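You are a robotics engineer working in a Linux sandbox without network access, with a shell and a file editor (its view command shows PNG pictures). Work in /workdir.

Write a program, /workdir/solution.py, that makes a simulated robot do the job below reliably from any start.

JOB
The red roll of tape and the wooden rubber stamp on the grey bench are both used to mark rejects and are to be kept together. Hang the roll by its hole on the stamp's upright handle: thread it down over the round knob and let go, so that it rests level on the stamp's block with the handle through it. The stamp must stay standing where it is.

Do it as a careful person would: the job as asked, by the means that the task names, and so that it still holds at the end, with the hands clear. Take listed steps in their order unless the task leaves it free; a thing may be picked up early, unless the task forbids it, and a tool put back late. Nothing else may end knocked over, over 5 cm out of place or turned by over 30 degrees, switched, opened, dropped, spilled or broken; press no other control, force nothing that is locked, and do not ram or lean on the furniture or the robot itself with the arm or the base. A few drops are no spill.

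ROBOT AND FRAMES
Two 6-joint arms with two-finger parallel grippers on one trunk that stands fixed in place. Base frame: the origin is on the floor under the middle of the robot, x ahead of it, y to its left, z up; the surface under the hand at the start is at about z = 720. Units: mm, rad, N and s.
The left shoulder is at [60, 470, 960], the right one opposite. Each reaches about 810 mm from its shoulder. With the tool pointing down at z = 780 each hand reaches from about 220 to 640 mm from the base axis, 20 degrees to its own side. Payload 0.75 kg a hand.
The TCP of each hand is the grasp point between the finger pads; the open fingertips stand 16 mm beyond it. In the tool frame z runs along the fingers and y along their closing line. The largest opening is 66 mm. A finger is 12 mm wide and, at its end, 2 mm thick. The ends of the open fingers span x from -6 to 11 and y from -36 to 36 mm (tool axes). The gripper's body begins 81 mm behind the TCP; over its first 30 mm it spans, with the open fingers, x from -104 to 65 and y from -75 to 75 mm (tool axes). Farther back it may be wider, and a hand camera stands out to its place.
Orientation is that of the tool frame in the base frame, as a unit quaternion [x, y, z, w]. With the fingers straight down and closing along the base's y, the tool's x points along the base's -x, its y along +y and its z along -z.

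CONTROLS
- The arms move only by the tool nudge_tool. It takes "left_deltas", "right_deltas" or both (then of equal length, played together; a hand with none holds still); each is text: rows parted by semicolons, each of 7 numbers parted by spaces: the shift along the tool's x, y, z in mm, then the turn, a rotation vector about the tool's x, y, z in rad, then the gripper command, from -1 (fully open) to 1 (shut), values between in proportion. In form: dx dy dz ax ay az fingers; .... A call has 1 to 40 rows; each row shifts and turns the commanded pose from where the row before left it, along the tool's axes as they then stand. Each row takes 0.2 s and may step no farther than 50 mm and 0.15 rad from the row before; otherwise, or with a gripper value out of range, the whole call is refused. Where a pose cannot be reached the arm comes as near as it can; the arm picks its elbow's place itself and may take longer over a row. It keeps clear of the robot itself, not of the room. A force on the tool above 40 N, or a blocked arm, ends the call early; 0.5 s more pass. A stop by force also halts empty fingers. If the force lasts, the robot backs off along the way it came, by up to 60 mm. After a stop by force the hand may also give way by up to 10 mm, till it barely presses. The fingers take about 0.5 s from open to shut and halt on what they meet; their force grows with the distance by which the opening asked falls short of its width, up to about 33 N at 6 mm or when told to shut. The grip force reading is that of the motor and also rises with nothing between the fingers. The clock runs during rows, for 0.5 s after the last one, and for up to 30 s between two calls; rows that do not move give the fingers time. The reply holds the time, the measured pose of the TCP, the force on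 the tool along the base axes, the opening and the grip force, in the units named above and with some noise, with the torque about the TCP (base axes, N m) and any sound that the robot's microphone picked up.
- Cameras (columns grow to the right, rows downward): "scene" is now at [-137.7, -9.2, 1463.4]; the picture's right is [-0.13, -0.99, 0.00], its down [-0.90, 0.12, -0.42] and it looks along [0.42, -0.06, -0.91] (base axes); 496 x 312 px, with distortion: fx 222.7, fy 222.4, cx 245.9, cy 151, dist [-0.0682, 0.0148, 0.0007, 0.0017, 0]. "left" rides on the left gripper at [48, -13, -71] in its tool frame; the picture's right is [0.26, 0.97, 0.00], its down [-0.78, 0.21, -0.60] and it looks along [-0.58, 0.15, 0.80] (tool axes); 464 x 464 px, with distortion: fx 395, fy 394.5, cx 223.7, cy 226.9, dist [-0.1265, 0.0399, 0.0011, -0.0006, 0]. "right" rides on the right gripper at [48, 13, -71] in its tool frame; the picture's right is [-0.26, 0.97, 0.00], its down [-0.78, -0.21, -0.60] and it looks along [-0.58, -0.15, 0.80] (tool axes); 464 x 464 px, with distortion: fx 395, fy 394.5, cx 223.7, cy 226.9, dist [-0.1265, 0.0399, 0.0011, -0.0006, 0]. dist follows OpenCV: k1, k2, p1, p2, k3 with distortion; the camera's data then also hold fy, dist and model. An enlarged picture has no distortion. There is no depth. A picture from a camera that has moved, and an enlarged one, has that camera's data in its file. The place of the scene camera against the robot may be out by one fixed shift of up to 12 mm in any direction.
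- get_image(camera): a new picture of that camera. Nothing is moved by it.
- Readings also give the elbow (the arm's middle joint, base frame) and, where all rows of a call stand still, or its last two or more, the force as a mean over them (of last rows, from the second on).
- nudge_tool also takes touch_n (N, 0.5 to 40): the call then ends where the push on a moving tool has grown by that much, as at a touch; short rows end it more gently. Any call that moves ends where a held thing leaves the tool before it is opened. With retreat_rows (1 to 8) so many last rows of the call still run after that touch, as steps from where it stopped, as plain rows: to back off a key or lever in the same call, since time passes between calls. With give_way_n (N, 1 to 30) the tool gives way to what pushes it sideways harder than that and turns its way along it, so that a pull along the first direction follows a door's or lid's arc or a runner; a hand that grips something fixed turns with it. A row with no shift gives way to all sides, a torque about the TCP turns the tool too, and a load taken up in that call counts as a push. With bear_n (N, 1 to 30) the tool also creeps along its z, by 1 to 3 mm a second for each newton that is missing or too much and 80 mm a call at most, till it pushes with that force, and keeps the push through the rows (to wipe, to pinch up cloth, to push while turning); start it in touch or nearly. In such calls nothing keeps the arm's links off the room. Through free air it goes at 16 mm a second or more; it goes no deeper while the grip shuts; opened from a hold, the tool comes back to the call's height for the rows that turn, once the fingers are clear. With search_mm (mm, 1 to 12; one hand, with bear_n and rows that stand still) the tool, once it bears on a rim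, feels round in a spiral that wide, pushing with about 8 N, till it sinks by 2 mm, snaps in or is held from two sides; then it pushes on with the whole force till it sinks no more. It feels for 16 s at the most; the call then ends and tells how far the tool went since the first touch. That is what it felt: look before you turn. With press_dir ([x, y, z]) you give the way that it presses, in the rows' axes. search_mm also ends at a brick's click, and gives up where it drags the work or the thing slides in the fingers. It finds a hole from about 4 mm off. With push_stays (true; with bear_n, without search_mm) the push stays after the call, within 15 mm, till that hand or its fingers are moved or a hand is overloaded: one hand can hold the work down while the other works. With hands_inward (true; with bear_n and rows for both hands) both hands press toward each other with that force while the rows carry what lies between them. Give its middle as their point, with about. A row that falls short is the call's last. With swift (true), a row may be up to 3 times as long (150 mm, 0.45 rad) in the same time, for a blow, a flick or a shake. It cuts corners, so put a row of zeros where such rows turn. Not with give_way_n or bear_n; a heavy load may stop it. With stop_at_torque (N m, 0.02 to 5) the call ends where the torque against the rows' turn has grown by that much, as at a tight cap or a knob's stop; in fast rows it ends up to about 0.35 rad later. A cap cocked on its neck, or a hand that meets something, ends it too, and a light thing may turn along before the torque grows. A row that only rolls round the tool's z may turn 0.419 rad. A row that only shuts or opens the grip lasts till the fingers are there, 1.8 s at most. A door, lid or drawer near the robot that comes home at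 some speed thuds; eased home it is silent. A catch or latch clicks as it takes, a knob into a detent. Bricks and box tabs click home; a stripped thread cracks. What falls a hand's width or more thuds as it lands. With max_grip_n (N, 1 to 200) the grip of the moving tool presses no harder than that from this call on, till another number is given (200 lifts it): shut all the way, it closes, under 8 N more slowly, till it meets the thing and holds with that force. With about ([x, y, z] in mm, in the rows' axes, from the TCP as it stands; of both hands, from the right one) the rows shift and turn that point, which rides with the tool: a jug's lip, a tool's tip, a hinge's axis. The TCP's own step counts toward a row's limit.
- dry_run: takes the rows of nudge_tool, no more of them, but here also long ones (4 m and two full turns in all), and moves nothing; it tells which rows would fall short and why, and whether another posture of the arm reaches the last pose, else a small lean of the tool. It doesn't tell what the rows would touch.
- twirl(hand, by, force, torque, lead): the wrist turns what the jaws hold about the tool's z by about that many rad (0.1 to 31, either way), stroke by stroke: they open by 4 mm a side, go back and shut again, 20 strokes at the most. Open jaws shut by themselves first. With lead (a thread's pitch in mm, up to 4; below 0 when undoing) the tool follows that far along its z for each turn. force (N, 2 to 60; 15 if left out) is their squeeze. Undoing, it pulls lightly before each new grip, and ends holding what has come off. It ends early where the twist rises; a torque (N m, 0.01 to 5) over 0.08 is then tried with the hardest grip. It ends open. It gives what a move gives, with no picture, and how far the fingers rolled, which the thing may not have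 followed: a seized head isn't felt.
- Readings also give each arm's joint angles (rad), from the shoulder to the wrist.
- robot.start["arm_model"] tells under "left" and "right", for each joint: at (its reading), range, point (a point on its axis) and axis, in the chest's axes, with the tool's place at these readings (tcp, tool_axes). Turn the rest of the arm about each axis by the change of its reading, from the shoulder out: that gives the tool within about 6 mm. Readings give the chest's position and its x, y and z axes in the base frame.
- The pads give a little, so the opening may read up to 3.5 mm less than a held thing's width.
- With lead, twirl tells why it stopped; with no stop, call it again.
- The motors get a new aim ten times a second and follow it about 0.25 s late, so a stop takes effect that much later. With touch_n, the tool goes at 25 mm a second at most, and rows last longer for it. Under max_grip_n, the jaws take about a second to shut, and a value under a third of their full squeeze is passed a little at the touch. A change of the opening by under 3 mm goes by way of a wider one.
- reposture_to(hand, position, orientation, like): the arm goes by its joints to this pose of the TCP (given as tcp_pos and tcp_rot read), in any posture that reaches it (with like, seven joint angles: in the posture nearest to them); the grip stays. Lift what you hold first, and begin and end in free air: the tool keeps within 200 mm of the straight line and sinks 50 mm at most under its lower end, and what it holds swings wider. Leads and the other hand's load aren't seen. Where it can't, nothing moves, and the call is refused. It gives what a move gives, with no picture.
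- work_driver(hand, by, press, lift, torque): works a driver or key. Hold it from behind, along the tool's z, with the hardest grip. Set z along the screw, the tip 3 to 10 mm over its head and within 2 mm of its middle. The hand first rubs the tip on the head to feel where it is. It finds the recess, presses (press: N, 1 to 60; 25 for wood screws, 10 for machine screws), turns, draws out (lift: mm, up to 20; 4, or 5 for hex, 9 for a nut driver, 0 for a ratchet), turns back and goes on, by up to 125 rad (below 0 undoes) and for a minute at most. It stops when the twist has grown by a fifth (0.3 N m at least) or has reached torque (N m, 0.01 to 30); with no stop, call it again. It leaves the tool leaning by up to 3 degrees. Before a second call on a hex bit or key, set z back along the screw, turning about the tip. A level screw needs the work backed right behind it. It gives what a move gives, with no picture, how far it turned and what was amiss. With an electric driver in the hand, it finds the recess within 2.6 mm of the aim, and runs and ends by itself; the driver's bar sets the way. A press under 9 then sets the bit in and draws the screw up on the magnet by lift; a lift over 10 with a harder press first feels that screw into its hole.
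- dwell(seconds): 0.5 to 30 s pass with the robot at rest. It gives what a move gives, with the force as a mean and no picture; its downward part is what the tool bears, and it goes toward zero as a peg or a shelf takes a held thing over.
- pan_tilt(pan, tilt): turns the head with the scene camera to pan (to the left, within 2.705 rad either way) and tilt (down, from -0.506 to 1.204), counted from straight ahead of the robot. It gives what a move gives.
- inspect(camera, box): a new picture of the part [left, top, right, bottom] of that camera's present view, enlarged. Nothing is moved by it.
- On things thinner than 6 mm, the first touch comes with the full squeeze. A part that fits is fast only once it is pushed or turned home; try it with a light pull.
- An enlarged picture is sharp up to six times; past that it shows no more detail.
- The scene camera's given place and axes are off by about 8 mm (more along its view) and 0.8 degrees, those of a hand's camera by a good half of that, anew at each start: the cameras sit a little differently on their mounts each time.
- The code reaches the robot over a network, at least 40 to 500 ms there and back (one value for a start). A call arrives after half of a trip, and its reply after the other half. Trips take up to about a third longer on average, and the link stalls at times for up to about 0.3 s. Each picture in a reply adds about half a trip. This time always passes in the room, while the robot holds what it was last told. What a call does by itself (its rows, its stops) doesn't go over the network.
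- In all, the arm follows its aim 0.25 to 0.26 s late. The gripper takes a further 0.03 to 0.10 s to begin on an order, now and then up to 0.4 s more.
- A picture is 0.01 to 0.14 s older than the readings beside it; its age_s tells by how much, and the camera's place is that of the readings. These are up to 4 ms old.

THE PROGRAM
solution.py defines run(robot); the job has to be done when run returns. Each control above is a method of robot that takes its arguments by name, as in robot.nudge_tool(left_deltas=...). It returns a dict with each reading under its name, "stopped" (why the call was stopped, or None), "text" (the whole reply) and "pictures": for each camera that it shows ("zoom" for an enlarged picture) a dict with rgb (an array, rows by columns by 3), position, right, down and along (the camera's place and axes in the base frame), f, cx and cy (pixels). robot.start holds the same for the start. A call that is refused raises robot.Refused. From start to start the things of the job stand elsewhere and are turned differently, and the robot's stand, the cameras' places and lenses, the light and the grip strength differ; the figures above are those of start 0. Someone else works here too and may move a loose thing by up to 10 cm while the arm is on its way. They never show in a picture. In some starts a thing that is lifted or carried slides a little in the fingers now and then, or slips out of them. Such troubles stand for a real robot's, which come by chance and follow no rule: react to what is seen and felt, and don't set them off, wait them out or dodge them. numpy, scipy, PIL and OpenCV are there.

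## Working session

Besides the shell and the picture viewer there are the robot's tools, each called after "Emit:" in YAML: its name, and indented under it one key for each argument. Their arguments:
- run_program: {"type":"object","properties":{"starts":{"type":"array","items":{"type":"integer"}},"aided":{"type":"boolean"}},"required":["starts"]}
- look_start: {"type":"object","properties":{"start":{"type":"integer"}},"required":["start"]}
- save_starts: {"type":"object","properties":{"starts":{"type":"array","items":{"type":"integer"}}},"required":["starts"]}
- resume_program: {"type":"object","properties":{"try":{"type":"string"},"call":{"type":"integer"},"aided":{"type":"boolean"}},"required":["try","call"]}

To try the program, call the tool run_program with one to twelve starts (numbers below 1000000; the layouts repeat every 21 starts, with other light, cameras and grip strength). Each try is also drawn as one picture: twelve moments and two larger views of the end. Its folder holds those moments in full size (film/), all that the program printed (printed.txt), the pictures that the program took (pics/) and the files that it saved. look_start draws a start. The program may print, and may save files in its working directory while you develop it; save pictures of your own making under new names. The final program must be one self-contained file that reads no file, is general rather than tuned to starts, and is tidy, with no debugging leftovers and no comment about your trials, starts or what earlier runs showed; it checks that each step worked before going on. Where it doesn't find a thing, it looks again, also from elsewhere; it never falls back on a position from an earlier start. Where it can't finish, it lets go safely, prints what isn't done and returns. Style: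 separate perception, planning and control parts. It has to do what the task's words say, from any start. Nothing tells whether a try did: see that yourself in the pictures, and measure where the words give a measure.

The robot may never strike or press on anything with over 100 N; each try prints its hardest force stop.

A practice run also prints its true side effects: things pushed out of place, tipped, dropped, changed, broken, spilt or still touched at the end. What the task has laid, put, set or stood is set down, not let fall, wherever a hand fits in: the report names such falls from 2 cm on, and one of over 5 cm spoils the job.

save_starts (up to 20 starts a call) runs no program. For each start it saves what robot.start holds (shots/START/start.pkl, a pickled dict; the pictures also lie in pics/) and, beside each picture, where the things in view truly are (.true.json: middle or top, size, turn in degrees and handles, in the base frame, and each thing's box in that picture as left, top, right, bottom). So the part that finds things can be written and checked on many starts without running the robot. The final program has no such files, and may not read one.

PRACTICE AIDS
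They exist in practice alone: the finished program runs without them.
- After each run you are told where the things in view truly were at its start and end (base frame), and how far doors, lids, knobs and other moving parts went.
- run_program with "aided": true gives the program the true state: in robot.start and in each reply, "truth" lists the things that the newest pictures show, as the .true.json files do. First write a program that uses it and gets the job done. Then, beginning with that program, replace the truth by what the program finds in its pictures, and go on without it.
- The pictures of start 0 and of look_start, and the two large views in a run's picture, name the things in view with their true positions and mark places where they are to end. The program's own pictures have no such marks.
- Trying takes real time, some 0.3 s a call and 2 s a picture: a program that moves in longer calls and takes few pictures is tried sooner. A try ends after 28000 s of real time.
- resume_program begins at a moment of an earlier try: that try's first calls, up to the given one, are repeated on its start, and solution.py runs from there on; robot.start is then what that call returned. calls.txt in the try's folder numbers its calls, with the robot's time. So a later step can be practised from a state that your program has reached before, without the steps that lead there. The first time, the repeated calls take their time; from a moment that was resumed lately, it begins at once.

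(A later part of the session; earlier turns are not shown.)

```bash
cd /workdir; ls; ls dev runs; wc -l dev/p*.py; cat dev/build.sh; cat dev/p1_perception.py
```

```text
__pycache__
dev
pics
runs
shots
solution.py
start0
dev:
base.py
build.sh
final.py
fitfinger.py
fitshape.py
kin.py
masks.py
p1_perception.py
p2_planning.py
p3_control.py
p4_debug.py
per0.py
sheet.py
test_find.py
test_plan.py
tr.py

runs:
003_start0
004_start1
005_start13
005_start4
006_start0
007_start0
008_start0
  388 dev/p1_perception.py
  253 dev/p2_planning.py
  426 dev/p3_control.py
   49 dev/p4_debug.py
   74 dev/per0.py
 1190 total
cd /workdir; cat dev/p1_perception.py dev/p2_planning.py dev/p3_control.py > dev/final.py
if [ "$1" = final ]; then cp dev/final.py solution.py; else cat dev/final.py dev/p4_debug.py > solution.py; fi
python3 -m py_compile solution.py
"""Hang the red roll of tape on the upright handle of the wooden rubber stamp.

The roll is wider than the jaws open, so it is pinched by its wall. It is then lowered over the
knob under the eye of the hand's camera, leaning a little so that the finger in the hole stays
clear of the knob. If no hand reaches both things, the roll is first set down between the hands.

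Lengths are in mm, angles in rad.
"""
from dataclasses import dataclass
from itertools import product

import cv2
import numpy as np
from scipy.ndimage import binary_fill_holes, map_coordinates
from scipy.spatial.transform import Rotation

# ======================================================================================
# Geometry
# ======================================================================================

UP = np.array([0.0, 0.0, 1.0])
TOOL_DOWN = np.diag([-1.0, 1.0, -1.0])
BENCH_Z = 720.0

ROLL_RADIUS, HOLE_RADIUS, ROLL_HALF_HEIGHT = 40.0, 28.2, 9.0
WALL_RADIUS = (ROLL_RADIUS + HOLE_RADIUS) / 2

# The stamp's frame lies on the middle of the block's top, with x along the block.
BLOCK_HALF_LENGTH, BLOCK_HALF_WIDTH, BLOCK_HEIGHT = 31.0, 15.0, 17.0
KNOB_HEIGHT, KNOB_RADIUS, HANDLE_HEIGHT = 44.1, 15.65, 61.0

MAX_OPENING = 66.0
FINGERTIP = np.array([3.5, 0.0, 16.0])  # middle between the fingers' ends, in the tool's frame


def unit(v):
    return v / (np.linalg.norm(v, axis=-1, keepdims=True) + 1e-12)


def turn(vector):
    return Rotation.from_rotvec(vector).as_matrix()


def turn_vector(matrix):
    return Rotation.from_matrix(matrix).as_rotvec()


def angle_between(a, b):
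    return np.arctan2(np.linalg.norm(np.cross(a, b)), np.dot(a, b))


def turn_onto(a, b):
    """The least rotation that brings direction a onto direction b."""
    return turn(unit(np.cross(a, b)) * angle_between(a, b))


def heading(angle):
    return np.array([np.cos(angle), np.sin(angle), 0.0])


def apart(a, b):
    """Distance between two points as seen from above."""
    return np.linalg.norm((np.asarray(a) - b)[..., :2], axis=-1)


@dataclass
class Pose:
    p: np.ndarray
    R: np.ndarray

    def __matmul__(self, other):
        return Pose(self.apply(other.p), self.R @ other.R)

    def apply(self, points):
        return np.asarray(points) @ self.R.T + self.p

    def inverse(self):
        return Pose(-self.R.T @ self.p, self.R.T)

    def shifted(self, by):
        return Pose(self.p + by, self.R)

    @property
    def axis(self):
        return self.R[:, 2]


# ======================================================================================
# Perception
# ======================================================================================

def camera_pose(picture):
    axes = np.column_stack([picture["right"], picture["down"], picture["along"]])
    return Pose(np.array(picture["position"], float), Rotation.from_matrix(axes).as_matrix())


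class View:
    """A picture with its camera, white-balanced on the bench and sorted into colours."""

    def __init__(self, picture, camera=None):
        self.camera = camera or camera_pose(picture)
        self.f = picture["f"]
        self.matrix = np.array([[self.f, 0, picture["cx"]],
                                [0, picture.get("fy", self.f), picture["cy"]], [0, 0, 1.0]])
        self.distortion = np.array(picture.get("dist", np.zeros(5)), float)

        rgb = np.asarray(picture["rgb"], np.float32)
        sample = rgb[::3, ::3].reshape(-1, 3)
        least, most = sample.min(1), sample.max(1)
        grey = sample[(least > 0.6 * np.percentile(least, 90)) & (most < 1.45 * least)]
        white = np.median(grey if len(grey) > 50 else sample, axis=0) + 1
        self.rgb = cv2.GaussianBlur(rgb / white.astype(np.float32), (0, 0), 0.7)

        logs = np.log(self.rgb + 0.04)
        redness, yellowness = logs[..., 0] - logs[..., 1], logs[..., 1] - logs[..., 2]
        self.red = (redness > 0.36) & (yellowness < 0.4 * redness) & (self.rgb[..., 0] > 0.2)
        self.wood = binary_fill_holes((redness > 0.13) & (yellowness > 0.22) & (self.rgb[..., 0] > 0.2)
                                      & (yellowness > 0.55 * redness) & (yellowness < 3 * redness))
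        self.dark = (self.rgb.max(2) < 0.45) & ~self.red & ~self.wood
        self.hidden = self.dark.copy()

    def rays(self, pixels):
        flat = cv2.undistortPoints(np.asarray(pixels, float).reshape(-1, 1, 2),
                                   self.matrix, self.distortion).reshape(-1, 2)
        return unit(np.c_[flat, np.ones(len(flat))]) @ self.camera.R.T

    def project(self, points):
        seen = self.camera.inverse().apply(np.atleast_2d(points))
        seen[:, 2] = np.maximum(seen[:, 2], 1.0)
        return cv2.projectPoints(seen, np.zeros(3), np.zeros(3), self.matrix, self.distortion)[0][:, 0]

    def contains(self, pixels, margin=0):
        size = np.array(self.red.shape[::-1])
        return ((pixels >= margin) & (pixels <= size - 1 - margin)).all(-1)

    def on_level(self, pixels, z):
        """Where the pixels' rays meet the height z."""
        rays = self.rays(pixels)
        return self.camera.p + rays * ((z - self.camera.p[2]) / np.minimum(rays[:, 2:], -0.05))

    def hide(self, fingers, tool):
        """Mark what the hand's own fingers cover."""
        rows, columns = np.mgrid[0:self.red.shape[0]:4, 0:self.red.shape[1]:4]
        gap = gaps(fingers, tool, self, self.rays(np.c_[columns.ravel(), rows.ravel()] + 1.5))
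        gap = cv2.resize(gap.reshape(rows.shape), self.red.shape[::-1])
        self.hidden = (self.dark & (gap < 3) | (gap < 0.3)) & ~self.red & ~self.wood

    def outline(self, mask, hidden):
        """Sub-pixel points on the mask's edge, except where it borders on something hidden."""
        contours = cv2.findContours(mask.astype(np.uint8), cv2.RETR_LIST, cv2.CHAIN_APPROX_NONE)[0]
        points = np.vstack([c[:, 0] for c in contours if len(c) > 15] + [np.zeros((0, 2), int)])
        slope = np.dstack(np.gradient(cv2.GaussianBlur(mask.astype(np.float32), (0, 0), 2))[::-1])
        outward = -unit(slope[points[:, 1], points[:, 0]])
        steps = np.linspace(-3, 4, 15)
        lines = points[:, None] + steps[:, None] * outward[:, None]
        lines = lines[self.contains(lines, 1).all(1)]
        beyond = np.rint(lines[:, -1]).astype(int)
        lines = lines[~(hidden | mask)[beyond[:, 1], beyond[:, 0]]]
        colours = np.stack([map_coordinates(self.rgb[..., k], [lines[..., 1], lines[..., 0]], order=1)
                            for k in range(3)], -1)
        contrast = colours[:, :1] - colours[:, -1:]
        inside = ((colours - colours[:, -1:]) * contrast).sum(2) / ((contrast ** 2).sum(2) + 1e-9)
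        share = (np.clip(inside, 0, 1).sum(1, keepdims=True) - 0.5) / (len(steps) - 1)
        return lines[:, 0] + share * (lines[:, -1] - lines[:, 0])


# Each shape tells, for rays given in its own frame, by how much they miss it (below 0: they hit).

def convex_gap(origin, rays, corners, edges):
    spans = unit(np.cross(rays[:, None], edges)) @ (corners - origin).T
    return np.maximum(spans.min(2), -spans.max(2)).max(1)


def box_corners(x, y, z):
    return np.array([[a, b, c] for a in x for b in y for c in z], float)


class RollShape:
    name = "roll"
    rest_height = ROLL_HALF_HEIGHT  # of its frame over the bench
    middle = np.zeros(3)
    radius = 42.0
    area = (700, 6000)  # of its colour in a picture, mm^2
    yaws = (0.0,)

    @staticmethod
    def masks(view):
        return view.red, view.hidden

    @staticmethod
    def gap(origin, rays):
        slope = rays[:, :2] / np.where(np.abs(rays[:, 2:]) < 1e-4, 1e-4, rays[:, 2:])
        top, bottom = (origin[:2] + slope * (z - origin[2]) for z in (ROLL_HALF_HEIGHT, -ROLL_HALF_HEIGHT))
        run = bottom - top
        nearest = top + run * np.clip(-(top * run).sum(1) / ((run ** 2).sum(1) + 1e-9), 0, 1)[:, None]
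        farthest = np.where(((top ** 2).sum(1) > (bottom ** 2).sum(1))[:, None], top, bottom)
        outside = np.linalg.norm(nearest, axis=1) - ROLL_RADIUS
        through = HOLE_RADIUS - np.linalg.norm(farthest, axis=1)
        across = unit(np.where((outside > through)[:, None], nearest, farthest))
        return np.maximum(outside, through) / np.sqrt(1 + (across * slope).sum(1) ** 2)


class StampShape:
    """The bare wood: a rounded block less its label, and the handle as a string of balls."""
    name = "stamp"
    rest_height = BLOCK_HEIGHT
    middle = np.array([0.0, 0.0, 20.0])
    radius = 52.0
    area = (500, 4500)
    yaws = np.arange(8) * np.pi / 4

    rounding = 3.5
    block = box_corners((-27.5, 27.5), (-11.5, 11.5), (-10.1, -3.5))
    label = box_corners((-25.0, 25.0), (-BLOCK_HALF_WIDTH,), (-13.0, -2.7))
    profile = np.array([[1.0, 8.6], [18.8, 6.5], [32.7, 11.3], [KNOB_HEIGHT, KNOB_RADIUS], [59.4, 1.6]])
    balls = np.vstack([np.linspace(a, b, 7) for a, b in zip(profile, profile[1:])])

    @staticmethod
    def masks(view):
        return view.wood, view.hidden | view.red

    def gap(self, origin, rays):
        centres = np.outer(self.balls[:, 0], UP) - origin
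        misses = np.sqrt(np.maximum((centres ** 2).sum(1) - (rays @ centres.T) ** 2, 0))
        block = convex_gap(origin, rays, self.block, np.eye(3)) - self.rounding
        if origin[1] < -BLOCK_HALF_WIDTH - 2:
            block = np.maximum(block, -convex_gap(origin, rays, self.label, np.eye(3)))
        return np.minimum((misses - self.balls[:, 1]).min(1), block)


class FingersShape:
    """The two wedge-shaped fingers at a given opening, in the tool's frame."""
    TIP_X, TIP_Y = (-1.2, 8.3), (-1.3, 0.4)
    FLARE_X, FLARE_Y = (-0.33, 0.21), (0.08, 0.40)
    LENGTH = 70.0

    def __init__(self, opening):
        self.opening = opening
        tip = box_corners(self.TIP_X, np.add(self.TIP_Y, opening / 2), (FINGERTIP[2],))
        flare = box_corners(self.FLARE_X, self.FLARE_Y, (-1.0,))
        self.corners = np.vstack([tip, tip + self.LENGTH * flare])
        self.edges = np.vstack([np.eye(3)[:2], flare])

    def gap(self, origin, rays):
        return np.minimum(*(convex_gap(origin, rays, self.corners * mirror, self.edges * mirror)
                            for mirror in ([1, 1, 1], [1, -1, 1])))


ROLL, STAMP = RollShape(), StampShape()


@dataclass
class Sighting:
    pose: Pose
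    match: float  # share of the outline that lies on the model's
    spread: np.ndarray  # uncertainty of the shift (3) and of the turn (3)
    overlap: float = 0.0  # of the model's silhouette and the coloured patch
    shown: float = 0.0  # share of the model's silhouette that is in plain view

    @property
    def good(self):
        return self.match > 0.65 and self.overlap > 0.75

    @property
    def whole(self):
        return self.good and self.shown > 0.6


def gaps(shape, pose, view, rays):
    return shape.gap(pose.inverse().apply(view.camera.p), rays @ pose.R)


def fit(shape, view, pixels, seed, freedom, coarsest=8.0):
    """Robustly fit a shape's pose to outline pixels.

    freedom tells how far off the seed may be: sideways, in height, in tilt and in yaw.
    """
    rays = view.rays(pixels[::1 + len(pixels) // 300])
    sigma = np.repeat(freedom, (2, 1, 2, 1))
    finest = max(0.5, np.linalg.norm(seed.p - view.camera.p) / view.f)
    weight = min(1.0, 40 / len(rays)) / (0.5 * finest) ** 2  # neighbouring points err alike
    probes = np.repeat((0.05, 0.001), 3)

    def posed(x):
        return Pose(seed.p + x[:3], turn(x[3:]) @ seed.R)

    x = np.zeros(6)
    for scale in np.r_[np.geomspace(max(coarsest, finest), finest, 12), [finest] * 4]:
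        miss = gaps(shape, posed(x), view, rays)
        slope = np.column_stack([gaps(shape, posed(x + d), view, rays) - miss for d in np.diag(probes)]) / probes
        trust = weight * (finest / scale) ** 2 / (1 + (miss / scale) ** 2 / 2) ** 2
        normal = slope.T @ (slope * trust[:, None]) + np.diag(sigma ** -2.0)
        x -= np.linalg.solve(normal, slope.T @ (trust * miss) + x / sigma ** 2)
    match = np.mean(np.abs(gaps(shape, posed(x), view, rays)) < 1.5 * finest)
    return Sighting(posed(x), match, np.sqrt(np.diag(np.linalg.inv(normal))))


def compare(shape, view, sighting):
    """Rate a sighting by how its silhouette covers the patch of the thing's colour."""
    mask, hidden = shape.masks(view)
    offset = sighting.pose.apply(shape.middle) - view.camera.p
    grid = box_corners(*[np.linspace(-1.15, 1.15, 60) * shape.radius] * 2, (0,))
    points = offset + grid @ turn_onto(UP, offset).T
    model = gaps(shape, sighting.pose, view, unit(points)) < 0
    pixels = view.project(view.camera.p + points)
    framed = view.contains(pixels)
    columns, rows = np.rint(pixels[framed]).astype(int).T
    patch, covered = mask[rows, columns], (hidden | view.wood | view.red)[rows, columns]
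    both = (model[framed] & patch).sum()
    sighting.overlap = both / max(1, (patch | model[framed] & ~covered).sum())
    sighting.shown = both / max(1, model.sum())
    return sighting


def edge_near(shape, view, edge, middle, reach):
    """Those of the outline pixels whose rays pass a point within reach."""
    if len(edge) == 0:
        return edge
    return edge[np.linalg.norm(np.cross(view.rays(edge), middle - view.camera.p), axis=1) < reach]


def track(shape, view, seed, freedom, coarsest=8.0):
    """Sight a thing whose pose is roughly known, or give None."""
    edge = view.outline(*shape.masks(view))
    edge = edge_near(shape, view, edge, seed.apply(shape.middle), shape.radius + 2 * freedom[0])
    if len(edge) < 40:
        return None
    sighting = compare(shape, view, fit(shape, view, edge, seed, freedom, coarsest))
    return sighting if sighting.good else None


def track_held(view, expected):
    """Sight the roll in the fingers. Part of it is hidden, so it has slid only if that fits far better."""
    free = track(ROLL, view, expected, (6, 6, 0.2, 0.2))
    firm = track(ROLL, view, expected, (0.02, 0.02, 0.0005, 0.0005), 0.5)
    return firm if firm and (not free or firm.match > free.match - 0.15) else free


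def find(shape, view):
    """Sight a thing that rests on the bench anywhere in the view, or give None."""
    mask, hidden = shape.masks(view)
    edge = view.outline(mask, hidden)
    count, labels, stats, centres = cv2.connectedComponentsWithStats(mask.astype(np.uint8))
    sightings = []
    for k in 1 + np.argsort(-stats[1:, cv2.CC_STAT_AREA])[:8]:
        middle = view.on_level(centres[k], BENCH_Z + shape.rest_height + shape.middle[2])[0]
        area = stats[k, cv2.CC_STAT_AREA] * (np.linalg.norm(middle - view.camera.p) / view.f) ** 2
        near = edge_near(shape, view, edge, middle, 1.5 * shape.radius)
        if not shape.area[0] < area < shape.area[1] or len(near) < 30 or apart(middle, np.zeros(3)) > 850:
            continue
        for yaw in shape.yaws:
            seed = Pose(middle - shape.middle, turn(yaw * UP))
            sighting = compare(shape, view, fit(shape, view, near, seed, (20, 20, 0.1, 0.5)))
            if sighting.good and abs(sighting.pose.p[2] - BENCH_Z - shape.rest_height) < 60:
                sightings.append(sighting)
    return max(sightings, key=lambda s: s.match + s.overlap, default=None)


def sight_fingers(view, tool, opening):
    """The tool's pose as its fingertips show it against a light ground, or None."""
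    fingers = FingersShape(opening)
    edge = view.outline(view.dark, view.rgb.max(2) < 0.55)
    ends = [edge_near(fingers, view, edge, tool.apply(FINGERTIP + [0, side * opening / 2, 0]), 24)
            for side in (-1, 1)]
    if min(map(len, ends)) < 80:
        return None
    sighting = fit(fingers, view, np.vstack(ends), tool, (5, 5, 0.004, 0.006))
    sure = sighting.match > 0.85 and sighting.spread[:3].max() < 0.7
    return sighting.pose if sure and np.linalg.norm(sighting.pose.p - tool.p) < 16 else None


def bare_bench(view, spots, radius, roll):
    """For each spot: does the view show plain bench all round it, once the roll is taken away?"""
    disc = box_corners(*[np.linspace(-radius, radius, 31)] * 2, (0,))
    disc = disc[apart(disc, np.zeros(3)) <= radius]
    points = (spots[:, None] + disc).reshape(-1, 3)
    pixels = view.project(points)
    smooth = cv2.GaussianBlur(view.rgb, (0, 0), 1.0)
    colour = np.stack([map_coordinates(smooth[..., k], pixels.T[::-1], order=1, mode="nearest")
                       for k in range(3)], -1)
    by_roll = np.zeros(len(points), bool)
    if roll:
        by_roll = (apart(points, roll.p) < ROLL_RADIUS + 18) | (gaps(ROLL, roll, view, unit(points - view.camera.p)) < 6)
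    odd = ~view.contains(pixels) | (np.ptp(colour, axis=1) > 0.12) | (np.abs(colour.mean(1) - 1) > 0.3)
    light = np.ma.masked_where(by_roll, colour.mean(1)).reshape(len(spots), -1)
    even = (light.max(1) - light.min(1)).filled(0) < 0.22
    return even & ~(odd & ~by_roll).reshape(len(spots), -1).any(1)
```

```bash
cd /workdir; cat dev/p2_planning.py
```

```text
# ======================================================================================
# Planning
# ======================================================================================

TRAVEL_Z = 860.0  # the TCP's height for moves across the bench
GRIP_DEPTH = 12.5  # how far the fingertips reach down the roll's wall
GRASP_OPENING, NARROW_OPENING = 32.0, 21.0
LEANS = np.radians([17.0, 23.0])  # of the roll as it is threaded
HOVER_HEIGHT = HANDLE_HEIGHT + ROLL_HALF_HEIGHT + 22  # of the roll over the block, as it comes to the knob
RELAY_COST = 2.0  # of passing the roll from hand to hand, on the scale of awkwardness()

# Outermost points of the gripper's body and of its camera, in the tool's frame.
HAND_POINTS = np.array([[-125.0, 0, -140], [0, 80, -85], [0, -80, -85], [65, 0, -60]])
CAMERA_POINTS = np.array([[45.0, 0, -50], [70, 0, -60]])
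BASE_PLATE_X = 150.0  # the front edge of the robot's own plate


class Kinematics:
    """One arm's joints, from the model that the robot reports."""
    JOINTS = [0, 1, 3, 4, 5, 6]

    def __init__(self, start, side):
        model = start["arm_model"][side]
        chest = Pose(np.array(start["chest position"]), np.array(start["chest axes"]).T)
        self.at = np.array(model["at"])[self.JOINTS]
        self.points = chest.apply(np.array(model["point"])[self.JOINTS])
        self.axes = unit(np.array(model["axis"])[self.JOINTS] @ chest.R.T)
        self.tool = chest @ Pose(np.array(model["tcp"]), np.array(model["tool_axes"]).T)
        self.tool.R = Rotation.from_matrix(self.tool.R).as_matrix()
        self.shoulder = self.points[1]
        # Keep off the stops, the stretched elbow and the straight wrist.
        self.low, self.high = (np.array(model["range"])[self.JOINTS] + [0.15, -0.15]).T
        self.low[2:5] = 0.3, -1.3, 0.25
        self.high[3] = 1.3

    def forward(self, q):
        """The tool's pose and the Jacobian."""
        link = Pose(np.zeros(3), np.eye(3))
        points, axes = [], []
        for point, axis, R in zip(self.points, self.axes, turn(self.axes * (q - self.at)[:, None])):
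            points.append(link.apply(point))
            axes.append(link.R @ axis)
            link = link @ Pose(point - R @ point, R)
        tool = link @ self.tool
        return tool, np.hstack([np.cross(axes, tool.p - np.array(points)), axes]).T

    def inverse(self, pose, q):
        """Joint angles for the pose, found from q on, or None."""
        for _ in range(25):
            tool, jacobian = self.forward(q)
            error = np.r_[pose.p - tool.p, turn_vector(pose.R @ tool.R.T)]
            step = np.linalg.lstsq(jacobian, error, rcond=None)[0]
            if np.abs(step).max() < 1e-4:
                return q + step
            q = q + step / max(1.0, np.abs(step[:5]).max() / 0.4)
        return None

    def posture(self, pose):
        """Joint angles within the comfortable range for the pose, or None."""
        wrist = pose.apply([0, 0, -np.linalg.norm(self.tool.p - self.points[4])])
        if np.linalg.norm(wrist - self.shoulder) > np.linalg.norm(np.diff(self.points[[1, 2, 4]], axis=0), axis=1).sum():
            return None
        seed = self.at.copy()
        seed[5] += turn_vector(pose.R @ self.tool.R.T) @ self.axes[5]
        q = self.inverse(pose, seed)
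        if q is None:
            return None
        q[5] = (q[5] + np.pi) % (2 * np.pi) - np.pi
        return q if ((self.low < q) & (q < self.high)).all() else None


def awkwardness(arm, tool):
    """What speaks against a pose: strained joints, the hand's bulk near the plate or far ahead."""
    q = arm.posture(tool)
    if q is None:
        return np.inf
    ahead = tool.apply(HAND_POINTS)[:, 0]
    return (4 * max(0, 0.7 - q[2]) + 2 * max(0, abs(q[5]) - 2.2) + 2 * max(0, 0.6 - q[4])
            + max(0, BASE_PLATE_X + 20 - ahead.min()) / 10 + (ahead.max() - tool.p[0]) / 200)


def cheapest(options):
    """The best of some (cost, plan) pairs as such a pair; the plan is None if none is feasible."""
    return min((o for o in options if np.isfinite(o[0])), key=lambda o: o[0], default=(np.inf, None))


def plan_look(arm, point, distance, like=None):
    """A pose, turned like the given one if possible, whose camera sees the point past the fingers."""
    aim = np.array([-0.3 * np.sign(arm.camera.p[1]), -0.3, 1.0] if arm.grip else [0.0, -0.2, 1.0])
    like = (like or arm.pose).R
    options = []
    for tip in (0.0, 0.3, 0.6):
        for R in [like] + [turn(yaw * UP) @ TOOL_DOWN for yaw in np.arange(12) * np.pi / 6]:
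            R = turn(unit(np.cross(point - arm.kinematics.shoulder, UP)) * tip) @ R
            camera = Pose(np.zeros(3), R) @ arm.camera
            tool = Pose(point - camera.apply(distance * unit(aim)), R)
            tool = tool.shifted(camera.R @ aim * min(0, (TRAVEL_Z - 10 - tool.p[2]) / (camera.R @ aim)[2]))
            options.append((awkwardness(arm, tool) + np.linalg.norm(turn_vector(R @ like.T)), tool))
        best = cheapest(options)[1]
        if best:
            return best
    return None


def roll_frame(centre, normal, toward_grip):
    """The roll's frame: z through its hole, y toward the place where it is pinched."""
    x = unit(np.cross(toward_grip, normal))
    return Pose(np.array(centre, float), np.column_stack([x, np.cross(normal, x), normal]))


def grip_of(roll, tool):
    """The roll's frame in the tool's."""
    normal = roll.axis * -np.sign(roll.axis @ tool.axis)
    return tool.inverse() @ roll_frame(roll.p, normal, tool.apply(FINGERTIP) - roll.p)


def pinch(arm, tip=0.0):
    """The grip to aim for, with the roll on the camera's side and the tool tipped about its y."""
    side = np.sign(arm.camera.p[1])
    normal = turn([0, tip, 0]) @ -UP
    centre = FINGERTIP + [0, side * WALL_RADIUS, 0] + normal * (GRIP_DEPTH - ROLL_HALF_HEIGHT)
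    return roll_frame(centre, normal, [0, -side, 0])


def grasp_pose(roll, bearing, grip):
    return roll_frame(roll.p, roll.axis, heading(bearing)) @ grip.inverse()


def room_to_stamp(tool, opening, stamp):
    """The least distance from the fingers' backs and the camera to the stamp."""
    corners = FingersShape(opening).corners
    share = np.linspace(0, 1, 15)[:, None, None]
    edges = corners[:4] + share * (corners[4:] - corners[:4])
    backs = np.concatenate([edges[:, [1, 3]], edges[:, [1, 3]].mean(1, keepdims=True)], 1).reshape(-1, 3)
    points = (stamp.inverse() @ tool).apply(np.vstack([backs, backs * [1, -1, 1], CAMERA_POINTS]))
    handle = np.linalg.norm(points[:, None] - np.outer(STAMP.balls[:, 0], UP), axis=2) - STAMP.balls[:, 1]
    block = (np.abs(points + BLOCK_HEIGHT * UP) - [BLOCK_HALF_LENGTH, BLOCK_HALF_WIDTH, BLOCK_HEIGHT]).max(1)
    return min(handle.min(), block.min())


def threaded(roll, stamp):
    """Is the handle in the roll's hole?"""
    return apart(roll.p, stamp.p) < HOLE_RADIUS - 3


@dataclass
class Grasp:
    """How the roll is picked up: the pinched place's bearing, the grip, and the tool's outward lean."""
    bearing: float
    grip: Pose
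    lean: float
    opening: float

    def tool_pose(self, roll):
        leaning = Pose(FINGERTIP, turn([-self.lean * np.sign(self.grip.p[1]), 0, 0])) @ Pose(-FINGERTIP, np.eye(3))
        return grasp_pose(roll, self.bearing, self.grip) @ leaning


def plan_grasp(arm, roll, stamp):
    """Cost and Grasp. With the handle in the hole, the fingers come in leaning and nearly shut."""
    to_shoulder = arm.kinematics.shoulder - roll.p
    leans, opening = ((0.0, 0.15, 0.3), NARROW_OPENING) if threaded(roll, stamp) else ((0.0,), GRASP_OPENING)
    for tips in ((0.0,), (-0.25, 0.25), (-0.5, 0.5)):
        options = []
        for tip, lean, offset in product(tips, leans, np.arange(-8, 8) * np.pi / 8):
            grasp = Grasp(np.arctan2(to_shoulder[1], to_shoulder[0]) + offset, pinch(arm, tip), lean, opening)
            tool = grasp.tool_pose(roll)
            room = room_to_stamp(tool, opening, stamp)
            if room > 0:
                strain = max(awkwardness(arm, tool), awkwardness(arm, tool.shifted(100 * UP)))
                crowding = max(0, 25 - room) / 25 + max(0, 6 - room) / 3
                options.append((strain + crowding + 0.2 * abs(offset) + 8 * abs(tip) + lean, grasp))
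        cost, grasp = cheapest(options)
        if grasp:
            break
    return cost, grasp


def sound(grip):
    """Do the fingers still hold the wall deeply and squarely enough to thread the roll?"""
    fingertip = grip.inverse().apply(FINGERTIP)
    return ROLL_HALF_HEIGHT - fingertip[2] > 5 and angle_between(grip.axis, -UP) < 0.6


@dataclass
class Threading:
    """How the roll goes over the handle: the pinched place's bearing in the stamp's frame, and the lean."""
    bearing: float
    lean: float

    def roll_pose(self, stamp, height):
        """The roll about the handle, pinched side low, its middle that high over the block."""
        out = heading(self.bearing)
        normal = UP * np.cos(self.lean) + out * np.sin(self.lean)
        return stamp @ roll_frame([0, 2.5 * out[1], height], normal, out)

    @property
    def seat(self):
        """The height of the roll's middle at which it meets the block."""
        foot = Pose(np.zeros(3), np.eye(3))
        roll = self.roll_pose(foot, 0)
        corners = box_corners((1 - BLOCK_HALF_LENGTH, BLOCK_HALF_LENGTH - 1), (1 - BLOCK_HALF_WIDTH, BLOCK_HALF_WIDTH - 1), (0,))
        return (ROLL_HALF_HEIGHT + roll.inverse().apply(corners)[:, 2].max()) / np.cos(self.lean)


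def plan_threading(arm, stamp, grip):
    """Cost and Threading. Across the block the roll has room, so it is pinched on that side if possible."""
    for lean in LEANS:
        options = []
        for bearing in np.arange(24) * np.pi / 12:
            way = Threading(bearing, lean)
            strain = max(awkwardness(arm, way.roll_pose(stamp, height) @ grip.inverse())
                         for height in (ROLL_HALF_HEIGHT, HOVER_HEIGHT + 10))
            options.append((strain + 1.5 * abs(np.cos(bearing)) + 15 * (lean - LEANS[0]), way))
        cost, way = cheapest(options)
        if way:
            break
    return cost, way


def plan_spot(view, giver, grip, taker, roll, stamp):
    """A bare spot where one arm can set the roll down and the taker pick it up, or None."""
    nearest = min(roll.p[0], stamp.p[0]) - 60
    spots = box_corners(np.arange(nearest, nearest + 260, 20), np.arange(-300, 301, 20), (BENCH_Z,))
    stretch = np.maximum(*(apart(spots, arm.kinematics.shoulder) for arm in (giver, taker)))
    costs = (np.maximum(stretch - 550, 0) + np.maximum(140 - apart(spots, stamp.p), 0)
             + np.maximum(BASE_PLATE_X + 130 - spots[:, 0], 0) + 0.1 * apart(spots, roll.p))
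    spots = spots[np.argsort(costs)]
    spots = spots[apart(spots, stamp.p) > 100][:150]
    for spot in spots[bare_bench(view, spots, ROLL_RADIUS + 20, None if giver.grip else roll)][:8]:
        lying = Pose(spot + ROLL_HALF_HEIGHT * UP, np.eye(3))
        if plan_set_down(giver, lying, grip, stamp) is not None and plan_grasp(taker, lying, stamp)[1]:
            return lying
    return None


def plan_set_down(arm, lying, grip, stamp):
    """The bearing of the pinched place with which the arm can lay the roll there, or None."""
    options = []
    for bearing in np.arange(16) * np.pi / 8:
        tool = grasp_pose(lying, bearing, grip)
        crowding = max(0, 30 - room_to_stamp(tool, GRASP_OPENING, stamp)) / 8
        strain = max(awkwardness(arm, tool), awkwardness(arm, tool.shifted(100 * UP)))
        options.append((strain + crowding + 0.3 * np.linalg.norm(turn_vector(tool.R @ arm.pose.R.T)), bearing))
    return cheapest(options)[1]


def hangs_level(roll, stamp):
    """Does the roll rest level on the block, with the handle through it?"""
    return (threaded(roll, stamp) and abs(roll.p[2] - stamp.p[2] - ROLL_HALF_HEIGHT) < 8
            and angle_between(roll.axis, stamp.axis) < np.radians(5))
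```

```bash
cd /workdir; cat dev/p3_control.py; cat dev/p4_debug.py
```

```text
# ======================================================================================
# Control
# ======================================================================================

class Setback(Exception):
    """A step did not work; the job goes on from a fresh look."""


class Arm:
    """One arm. Poses are the read ones, with the tool's slant put right by what its camera saw."""
    # Half of the band in which friction holds each joint against its motor.
    PLAY = np.array([0.003, 0.018, 0.008, 0.002, 0.004, 0.003])

    def __init__(self, robot, side):
        self.robot, self.side = robot, side
        self.kinematics = Kinematics(robot.start, side)
        self.level = np.eye(3)
        self.note(robot.start)
        self.aim = self.read
        self.bias = np.zeros(6)
        self.squeeze = -1.0
        self.grip = None  # the held roll's frame in the tool's
        self.mount = self.read.inverse() @ camera_pose(robot.start["pictures"][side])
        self.camera = self.mount
        self.calibrated = False

    def note(self, reply):
        self.read = Pose(np.array(reply[self.side + "_tcp_pos"]),
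                         Rotation.from_quat(reply[self.side + "_tcp_rot"]).as_matrix())
        self.joints = np.array(reply[self.side + "_joint angles"])[Kinematics.JOINTS]
        self.opening = reply[self.side + "_grip_width"]

    @property
    def pose(self):
        return Pose(self.read.p, self.level @ self.read.R)

    def posture(self, pose):
        return self.kinematics.posture(Pose(pose.p, self.level.T @ pose.R))

    def angles(self, read_pose, near=None):
        q = self.kinematics.inverse(read_pose, self.joints if near is None else near)
        if q is None:
            raise Setback(f"the {self.side} arm does not reach that far")
        return q

    # -- moving --------------------------------------------------------------------------

    def send(self, aims, rest):
        """Play commanded poses as rows, then so many rows of rest."""
        rows, last = [], self.aim
        for aim in aims:
            shift, twist = aim.p - last.p, turn_vector(last.R.T @ aim.R)
            parts = 1 + int(max(np.linalg.norm(shift) / 45, np.linalg.norm(twist) / 0.145))
            for k in range(parts):
                rows.append((np.r_[(last.R @ turn(twist * k / parts)).T @ shift, twist] / parts))
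            last = aim
        rows += [np.zeros(6)] * rest
        for first in range(0, len(rows), 40):
            text = ";".join(" ".join(f"{v:.5f}" for v in (*row, self.squeeze)) for row in rows[first:first + 40])
            reply = self.robot.nudge_tool(**{self.side + "_deltas": text})
            self.note(reply)
            if reply["stopped"]:
                self.take_aim_here()
                raise Setback(f"the {self.side} arm was stopped: {reply['stopped']}")
        self.aim = last

    def take_aim_here(self):
        """After a stop the commanded pose is unknown: set it to where the tool is."""
        self.aim, self.bias = self.read, np.zeros(6)
        try:
            self.note(self.robot.reposture_to(hand=self.side, position=self.read.p.tolist(),
                                              orientation=Rotation.from_matrix(self.read.R).as_quat().tolist(),
                                              like=np.insert(self.joints, 2, 0.0).tolist()))
        except self.robot.Refused:
            pass

    def glide(self, goal, pace, rest):
        """One straight move to a read pose, with each joint led by its friction."""
        start, q = self.read, self.angles(self.read)
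        end = self.kinematics.posture(goal)
        end = self.angles(goal) if end is None else end
        lead = self.angles(self.aim) - q
        count = 1 + int(max(np.linalg.norm(goal.p - start.p) / pace, np.abs(end - q).max() / 0.13))
        first, aims, way = q, [], np.zeros(6)
        for share in np.arange(1, count + 1) / count:
            between = first + share * (end - first)
            pose = Pose(start.p + share * (goal.p - start.p), self.kinematics.forward(between)[0].R)
            step = self.angles(pose, between) - q
            way = np.where(np.abs(step) > 0.001 / count, np.sign(step), way)
            q = q + step
            aims.append(self.kinematics.forward(q + np.where(way != 0, self.bias + way * self.PLAY, lead))[0])
        self.send(aims, rest)

        reached = self.angles(self.read)
        lead = self.angles(self.aim) - reached
        slid = (way != 0) & (np.abs(reached - first) > 0.002)
        self.bias = np.where(slid, lead - way * self.PLAY, np.clip(self.bias, lead - self.PLAY, lead + self.PLAY))

    def move(self, pose, within=np.inf, pace=25.0):
        """Go straight to the pose and, given a tolerance, correct what is left."""
        goal = Pose(pose.p, self.level.T @ pose.R)
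        for _ in range(3):
            self.glide(goal, pace, rest=1)
            if np.linalg.norm(self.read.p - goal.p) < within:
                break

    def travel(self, pose):
        """Go up, across and down to the pose."""
        if self.pose.p[2] < TRAVEL_Z - 25:
            self.move(self.pose.shifted((TRAVEL_Z - self.pose.p[2]) * UP))
        if pose.p[2] < TRAVEL_Z - 25:
            self.move(pose.shifted((TRAVEL_Z - pose.p[2]) * UP), pace=35.0)
        self.move(pose, pace=35.0)

    def withdraw(self):
        """Draw the empty fingers straight back and up, and open them."""
        if self.pose.p[2] < TRAVEL_Z - 25:
            self.move(self.pose.shifted(-45 * self.pose.axis), pace=10.0)
            self.move(self.pose.shifted(max(0, TRAVEL_Z - self.pose.p[2]) * UP))
        self.set_opening(MAX_OPENING)

    def park(self):
        shoulder = self.kinematics.shoulder
        place = np.array([shoulder[0] + 270, 0.8 * shoulder[1], TRAVEL_Z + 130])
        if np.linalg.norm(self.pose.p - place) > 40:
            self.travel(Pose(place, TOOL_DOWN))

    def set_opening(self, width):
        self.squeeze = float(np.clip(1 - 2 * width / MAX_OPENING, -1, 1))
        self.send([], rest=3)

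    # -- seeing --------------------------------------------------------------------------

    def look(self):
        """A view from the hand. The first good sight of the fingertips calibrates the camera's place."""
        picture = self.robot.get_image(camera=self.side)["pictures"][self.side]
        self.read = camera_pose(picture) @ self.mount.inverse()
        view = View(picture, self.pose @ self.camera)
        if not self.calibrated and self.opening > GRASP_OPENING - 5:
            seen = sight_fingers(view, self.pose, self.opening)
            if seen:
                self.camera, self.calibrated = seen.inverse() @ view.camera, True
                view.camera = self.pose @ self.camera
        if self.calibrated:
            view.hide(FingersShape(self.opening), self.pose)
        return view

    def level_by(self, upright, view):
        """Take a thing that stands on the bench as the plumb line; gives its corrected pose."""
        R = turn_onto(upright.axis, UP)
        correction = Pose(self.read.p - R @ self.read.p, R)
        self.level = R @ self.level
        view.camera = correction @ view.camera
        return correction @ upright


class Job:
    ROUNDS = 12
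    MOST_SLANT = np.radians(10)  # a thing that seems to slant more than this really does

    def __init__(self, robot):
        self.robot = robot
        self.arms = [Arm(robot, "left"), Arm(robot, "right")]
        self.roll = self.stamp = None  # where they were last seen to stand

    @property
    def holder(self):
        return next((arm for arm in self.arms if arm.grip), None)

    def other(self, arm):
        return self.arms[arm is self.arms[0]]

    # -- finding the things --------------------------------------------------------------

    def scene_view(self):
        """The bench in front of the robot, enlarged from the scene camera."""
        self.robot.pan_tilt(pan=0.0, tilt=1.0)
        picture = self.robot.get_image(camera="scene")["pictures"]["scene"]
        corners = View(picture).project(box_corners((200, 600), (-400, 400), (BENCH_Z,)))
        box = np.clip([corners.min(0), corners.max(0)], 0, picture["rgb"].shape[1::-1])
        return View(self.robot.inspect(camera="scene", box=box.astype(int).ravel().tolist())["pictures"]["zoom"])

    def surveys(self):
        """Views of the bench from one place after another. A held roll stays over the bench."""
        holder = self.holder
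        if holder:
            yield self.scene_view()
            holder.travel(Pose(np.r_[self.roll.p[:2], TRAVEL_Z], holder.pose.R))
        else:
            for arm in self.arms:
                arm.park()
        yield self.scene_view()
        for ahead, aside in ((330, 60), (280, 260), (480, 120), (200, 60), (350, -120)):
            for arm in [holder] if holder else self.arms:
                point = np.array([ahead, aside * np.sign(arm.kinematics.shoulder[1]), BENCH_Z])
                stand = plan_look(arm, point, 380)
                if stand:
                    self.other(arm).park()
                    arm.travel(stand)
                    yield arm.look()

    def search(self):
        """Find whichever of the two things has no known place."""
        for view in self.surveys():
            if not self.holder:
                roll = find(ROLL, view)
                self.roll = self.roll or roll and roll.pose
            stamp = find(STAMP, view)
            self.stamp = self.stamp or stamp and stamp.pose
            if self.roll and self.stamp:
                return
        raise Setback("the roll is not in sight" if self.stamp else "the stamp is not in sight")

    def examine(self, arm, shape, rough, like=None):
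        """Bring the arm's camera before a thing and give its pose, or None if it is not about."""
        self.other(arm).park()
        distance, seen = 200, None
        for _ in range(3):
            stand = plan_look(arm, rough.apply(shape.middle), distance, like)
            if stand is None:
                return None
            arm.travel(stand)
            view = arm.look()
            seen = find(shape, view)
            if seen and seen.whole and apart(seen.pose.p, rough.p) < 50 and distance == 200:
                break
            if seen is None and distance > 200:
                return None
            rough, distance = (seen.pose, 200) if seen else (rough, 330)
        if seen is None:
            return None
        slant = angle_between(turn_onto(seen.pose.axis, UP) @ arm.level @ UP, UP)
        return arm.level_by(seen.pose, view) if slant < self.MOST_SLANT and seen.whole else seen.pose

    def examine_stamp(self, arm):
        """Look closely at the stamp, with the hand turned as it will be for threading."""
        grip = arm.grip or pinch(arm)
        way = plan_threading(arm, self.stamp, grip)[1]
        if way is None:
            return
        like = Threading(way.bearing, 0.0).roll_pose(self.stamp, 0) @ grip.inverse()
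        self.stamp = self.examine(arm, STAMP, self.stamp, like)
        if self.stamp is None:
            raise Setback("the stamp is no longer where it was")

    def check_grip(self, arm):
        """Measure how the roll lies in the fingers now; gives the view."""
        view = arm.look()
        if arm.opening < 6:
            arm.grip = self.roll = None
            arm.withdraw()
            raise Setback("the roll is not in the fingers")
        held = track_held(view, arm.pose @ arm.grip)
        if held is None:
            raise Setback("the held roll cannot be made out")
        arm.grip = grip_of(held.pose, arm.pose)
        return view

    def watch_stamp(self, arm, freedom):
        """One look past the held roll: how it lies in the fingers, and where the stamp stands."""
        view = self.check_grip(arm)
        seen = track(STAMP, view, self.stamp, freedom)
        if seen:
            self.stamp = Pose(seen.pose.p, turn_onto(seen.pose.axis, UP) @ seen.pose.R)
        return seen

    def hung(self, arm):
        """Look at the result."""
        stamp = None
        for distance in (170, 230):
            stand = plan_look(arm, self.stamp.apply(STAMP.middle), distance)
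            if stand is None:
                break
            arm.travel(stand)
            view = arm.look()
            stamp = track(STAMP, view, self.stamp, (8, 1, 0.01, 0.1))
            roll = track(ROLL, view, self.stamp.shifted(ROLL_HALF_HEIGHT * UP), (10, 10, 0.2, 0.1)) or find(ROLL, view)
            self.roll = roll and roll.pose
            if stamp and roll and hangs_level(roll.pose, stamp.pose):
                return True
        self.stamp = stamp and stamp.pose
        return False

    # -- the steps -----------------------------------------------------------------------

    def pick(self, arm):
        """Pinch the roll's wall and lift it a little."""
        grasp = plan_grasp(arm, self.roll, self.stamp)[1]
        self.roll = self.examine(arm, ROLL, self.roll, grasp and grasp.tool_pose(self.roll))
        if self.roll is None:
            raise Setback("the roll is no longer where it was")
        grasp = plan_grasp(arm, self.roll, self.stamp)[1]
        if grasp is None:
            raise Setback(f"the {arm.side} hand cannot get at the roll")
        arm.set_opening(grasp.opening)

        def tool_at(height):
            tool = grasp.tool_pose(self.roll)
            return tool.shifted(-height * tool.axis)

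        def error_at(height):
            seen = track(ROLL, arm.look(), self.roll, (6, 3, 0.01, 0.1) if height else (2, 1, 0.005, 0.1))
            if seen is None or np.linalg.norm(seen.pose.p - self.roll.p) > 20:
                self.roll = None
                arm.withdraw()
                raise Setback("the roll has moved")
            self.roll = Pose(seen.pose.p, self.roll.R)
            return np.abs(arm.pose.R.T @ (arm.pose.p - tool_at(height).p))

        arm.travel(tool_at(60))
        error_at(60)
        for height, tolerance in ((25, (3, 3, 6)), (0, (3, 3, 1.5))):
            for _ in range(3):
                arm.move(tool_at(height), within=2.0, pace=12.0)
                if (error_at(height) < tolerance).all():
                    break
        arm.set_opening(0)
        arm.grip = grasp.grip
        arm.move(arm.pose.shifted(15 * UP), pace=12.0)
        self.check_grip(arm)

    def release(self, arm, gap):
        self.roll, arm.grip = arm.pose @ arm.grip, None
        arm.set_opening(arm.opening + gap)
        arm.withdraw()

    def set_down(self, arm, lying):
        """Lay the held roll on the bench there."""
        bearing = plan_set_down(arm, lying, arm.grip, self.stamp)
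        if bearing is None:
            raise Setback("the place for the roll is out of reach")
        arm.travel(grasp_pose(lying, bearing, arm.grip).shifted(100 * UP))
        for height in (20, -2):
            self.check_grip(arm)
            arm.move(grasp_pose(lying, bearing, arm.grip).shifted(height * UP), pace=12.0)
        self.release(arm, 14)

    def relay(self, giver, taker):
        """Bring the roll to a bare spot from which the taker can pick it up."""
        grip = giver.grip or plan_grasp(giver, self.roll, self.stamp)[1].grip
        spots = (plan_spot(view, giver, grip, taker, self.roll, self.stamp) for view in self.surveys())
        spot = next(filter(None, spots), None)
        if spot is None:
            raise Setback("there is no bare spot for the roll")
        if not giver.grip:
            self.pick(giver)
        self.set_down(giver, Pose(np.r_[spot.p[:2], self.roll.p[2]], spot.R))

    def thread(self, arm, way):
        """Lower the held roll over the knob onto the block, and let go."""
        def tool_at(height):
            return way.roll_pose(self.stamp, height) @ arm.grip.inverse()

        def on_target(height, aside, along):
            error = (arm.pose @ arm.grip).p - way.roll_pose(self.stamp, height).p
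            return apart(error, np.zeros(3)) < aside and abs(error[2]) < along

        arm.travel(tool_at(HOVER_HEIGHT))
        stages = ((HOVER_HEIGHT, 5, 10, (6, 1.5, 0.005, 0.03)),
                  (KNOB_HEIGHT + 8, 3, 6, (3, 1.5, 0.005, 0.02)),
                  (way.seat + 11, 1.5, 4, (2, 1.5, 0.005, 0.02)),
                  (way.seat + 1, 2, 2, (1, 1, 0.005, 0.02)))
        for height, aside, along, freedom in stages:
            for attempt in range(3):
                if attempt or height < HOVER_HEIGHT:
                    arm.move(tool_at(height), within=1.5, pace=8.0)
                if not self.watch_stamp(arm, freedom) and height == HOVER_HEIGHT:
                    self.stamp = None
                    raise Setback("the stamp is no longer where it was")
                if on_target(height, aside, along):
                    break
        self.release(arm, 5)

    def choose_hanger(self):
        """The arm that is to thread the roll; a relay counts as an extra cost."""
        def cost(arm):
            fetch = (0.0 if arm.grip else RELAY_COST) if self.holder else plan_grasp(arm, self.roll, self.stamp)[0]
            return min(fetch, RELAY_COST) + plan_threading(arm, self.stamp, arm.grip or pinch(arm))[0]

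        hanger = cheapest((cost(arm), arm) for arm in self.arms)[1]
        if hanger is None:
            raise Setback("no hand reaches the stamp")
        return hanger

    def attempt(self):
        """One go at the job from the present state; tells whether it is done."""
        if self.holder:
            self.check_grip(self.holder)
        if not (self.roll and self.stamp):
            self.search()
        hanger = self.choose_hanger()
        if self.holder:
            if self.holder is not hanger or not sound(hanger.grip):
                self.relay(self.holder, hanger)
        elif threaded(self.roll, self.stamp) and self.hung(hanger):
            return True
        elif self.roll and self.stamp:
            direct, by_other = (plan_grasp(arm, self.roll, self.stamp)[0] for arm in (hanger, self.other(hanger)))
            if direct > max(RELAY_COST, by_other):
                self.relay(self.other(hanger), hanger)
        else:
            return False

        self.examine_stamp(hanger)
        if not hanger.grip:
            self.pick(hanger)
        way = plan_threading(hanger, self.stamp, hanger.grip)[1]
        if way is None or not sound(hanger.grip):
            raise Setback("this grip does not do for threading")
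        self.thread(hanger, way)
        return self.hung(hanger)

    def run(self):
        for _ in range(self.ROUNDS):
            try:
                if self.attempt():
                    print("Done: the roll rests level on the stamp's block, the handle through it.")
                    return
            except Setback as setback:
                print(f"Setback: {setback}.")
        print("Not done.")


def run(robot):
    Job(robot).run()


# ---- development only ----
import pickle as _pk, traceback as _tb
np.set_printoptions(precision=1, suppress=True, linewidth=200)
_LOG=[]; _T={}; _N=[0,0]
class _Spy:
    def __init__(s,r): s._r=r; s.start=r.start; s.Refused=r.Refused; _LOG.append(('start',{},r.start)); _note(r.start)
    def __getattr__(s,n):
        f=getattr(s._r,n)
        def g(**k):
            r=f(**k); _LOG.append((n,k,r)); _note(r); _N[0]+=1; _N[1]=r.get('clock',_N[1]); return r
        return g
def _note(r):
    for x in r.get('truth') or []:
        if x['name'].startswith(('roll','rubber')):
            k=x['name'][:2]; _T[k]=x
def _truth():
    if len(_T)<2: return ''
    a,b=_T['ro'],_T['ru']; R=turn(np.radians(b['yaw'])*UP)
    return f"T rel{R.T@(np.array(a['centre'])-b['centre']+[0,0,22])} tilt {a['tilt']} st{b['centre']} {b['tilt']}"
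_F=open('dbg.txt','w'); _print=print
def _say(*a): _print(f'[{_N[0]} {_N[1]:.0f}s]',*a,file=_F,flush=True)
def print(*a): _print(*a); _say(*a)
_run=run; _track=track; _find=find; _watch=Job.watch_stamp; _sf=sight_fingers; _cg=Job.check_grip; _mv=Arm.move; _hl=hangs_level; _cmp=compare
_last=[None]
def compare(*a):
    _last[0]=_cmp(*a); return _last[0]
def _s(s): return 'None' if s is None else f'{s.pose.p} ax{np.degrees(s.pose.axis[:2])} m{s.match:.2f} o{s.overlap:.2f} s{s.shown:.2f} sd{s.spread[:3].max():.1f}/{np.degrees(s.spread[3:5].max()):.1f}'
def track(shape,*a):
    _last[0]=None; s=_track(shape,*a); _say('track',shape.name,_s(s),'' if s else _s(_last[0])); return s
def find(shape,*a):
    s=_find(shape,*a); _say('find',shape.name,_s(s)); return s
def sight_fingers(v,t,o):
    s=_sf(v,t,o); _say('fingers',s and t.inverse().apply(s.p)); return s
def hangs_level(r,s):
    _say('RESULT',s.inverse().apply(r.p),np.degrees(angle_between(r.axis,s.axis)).round(1),_truth()); return _hl(r,s)
def _w(self,*a,**k):
    s=_watch(self,*a,**k); r=self.holder.pose@self.holder.grip
    _say('   rel',self.stamp.inverse().apply(r.p),np.degrees(angle_between(r.axis,self.stamp.axis)).round(1),_truth()); return s
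def _c(self,*a,**k):
    v=_cg(self,*a,**k); _say('   grip',self.holder.grip.p,np.degrees(self.holder.grip.axis[:2]),'w',self.holder.opening,'Troll',_T.get('ro',{}).get('centre'),_T.get('ro',{}).get('tilt')); return v
def _m(self,pose,*a,**k):
    n=_N[0]; _mv(self,pose,*a,**k); _say('move',self.side,pose.p,'err',self.pose.p-pose.p,'n',_N[0]-n)
Job.watch_stamp=_w; Job.check_grip=_c; Arm.move=_m
def run(robot):
    try: _run(_Spy(robot))
    except Exception: print(_tb.format_exc())
    finally: _pk.dump(_LOG,open('log.pkl','wb'))
```

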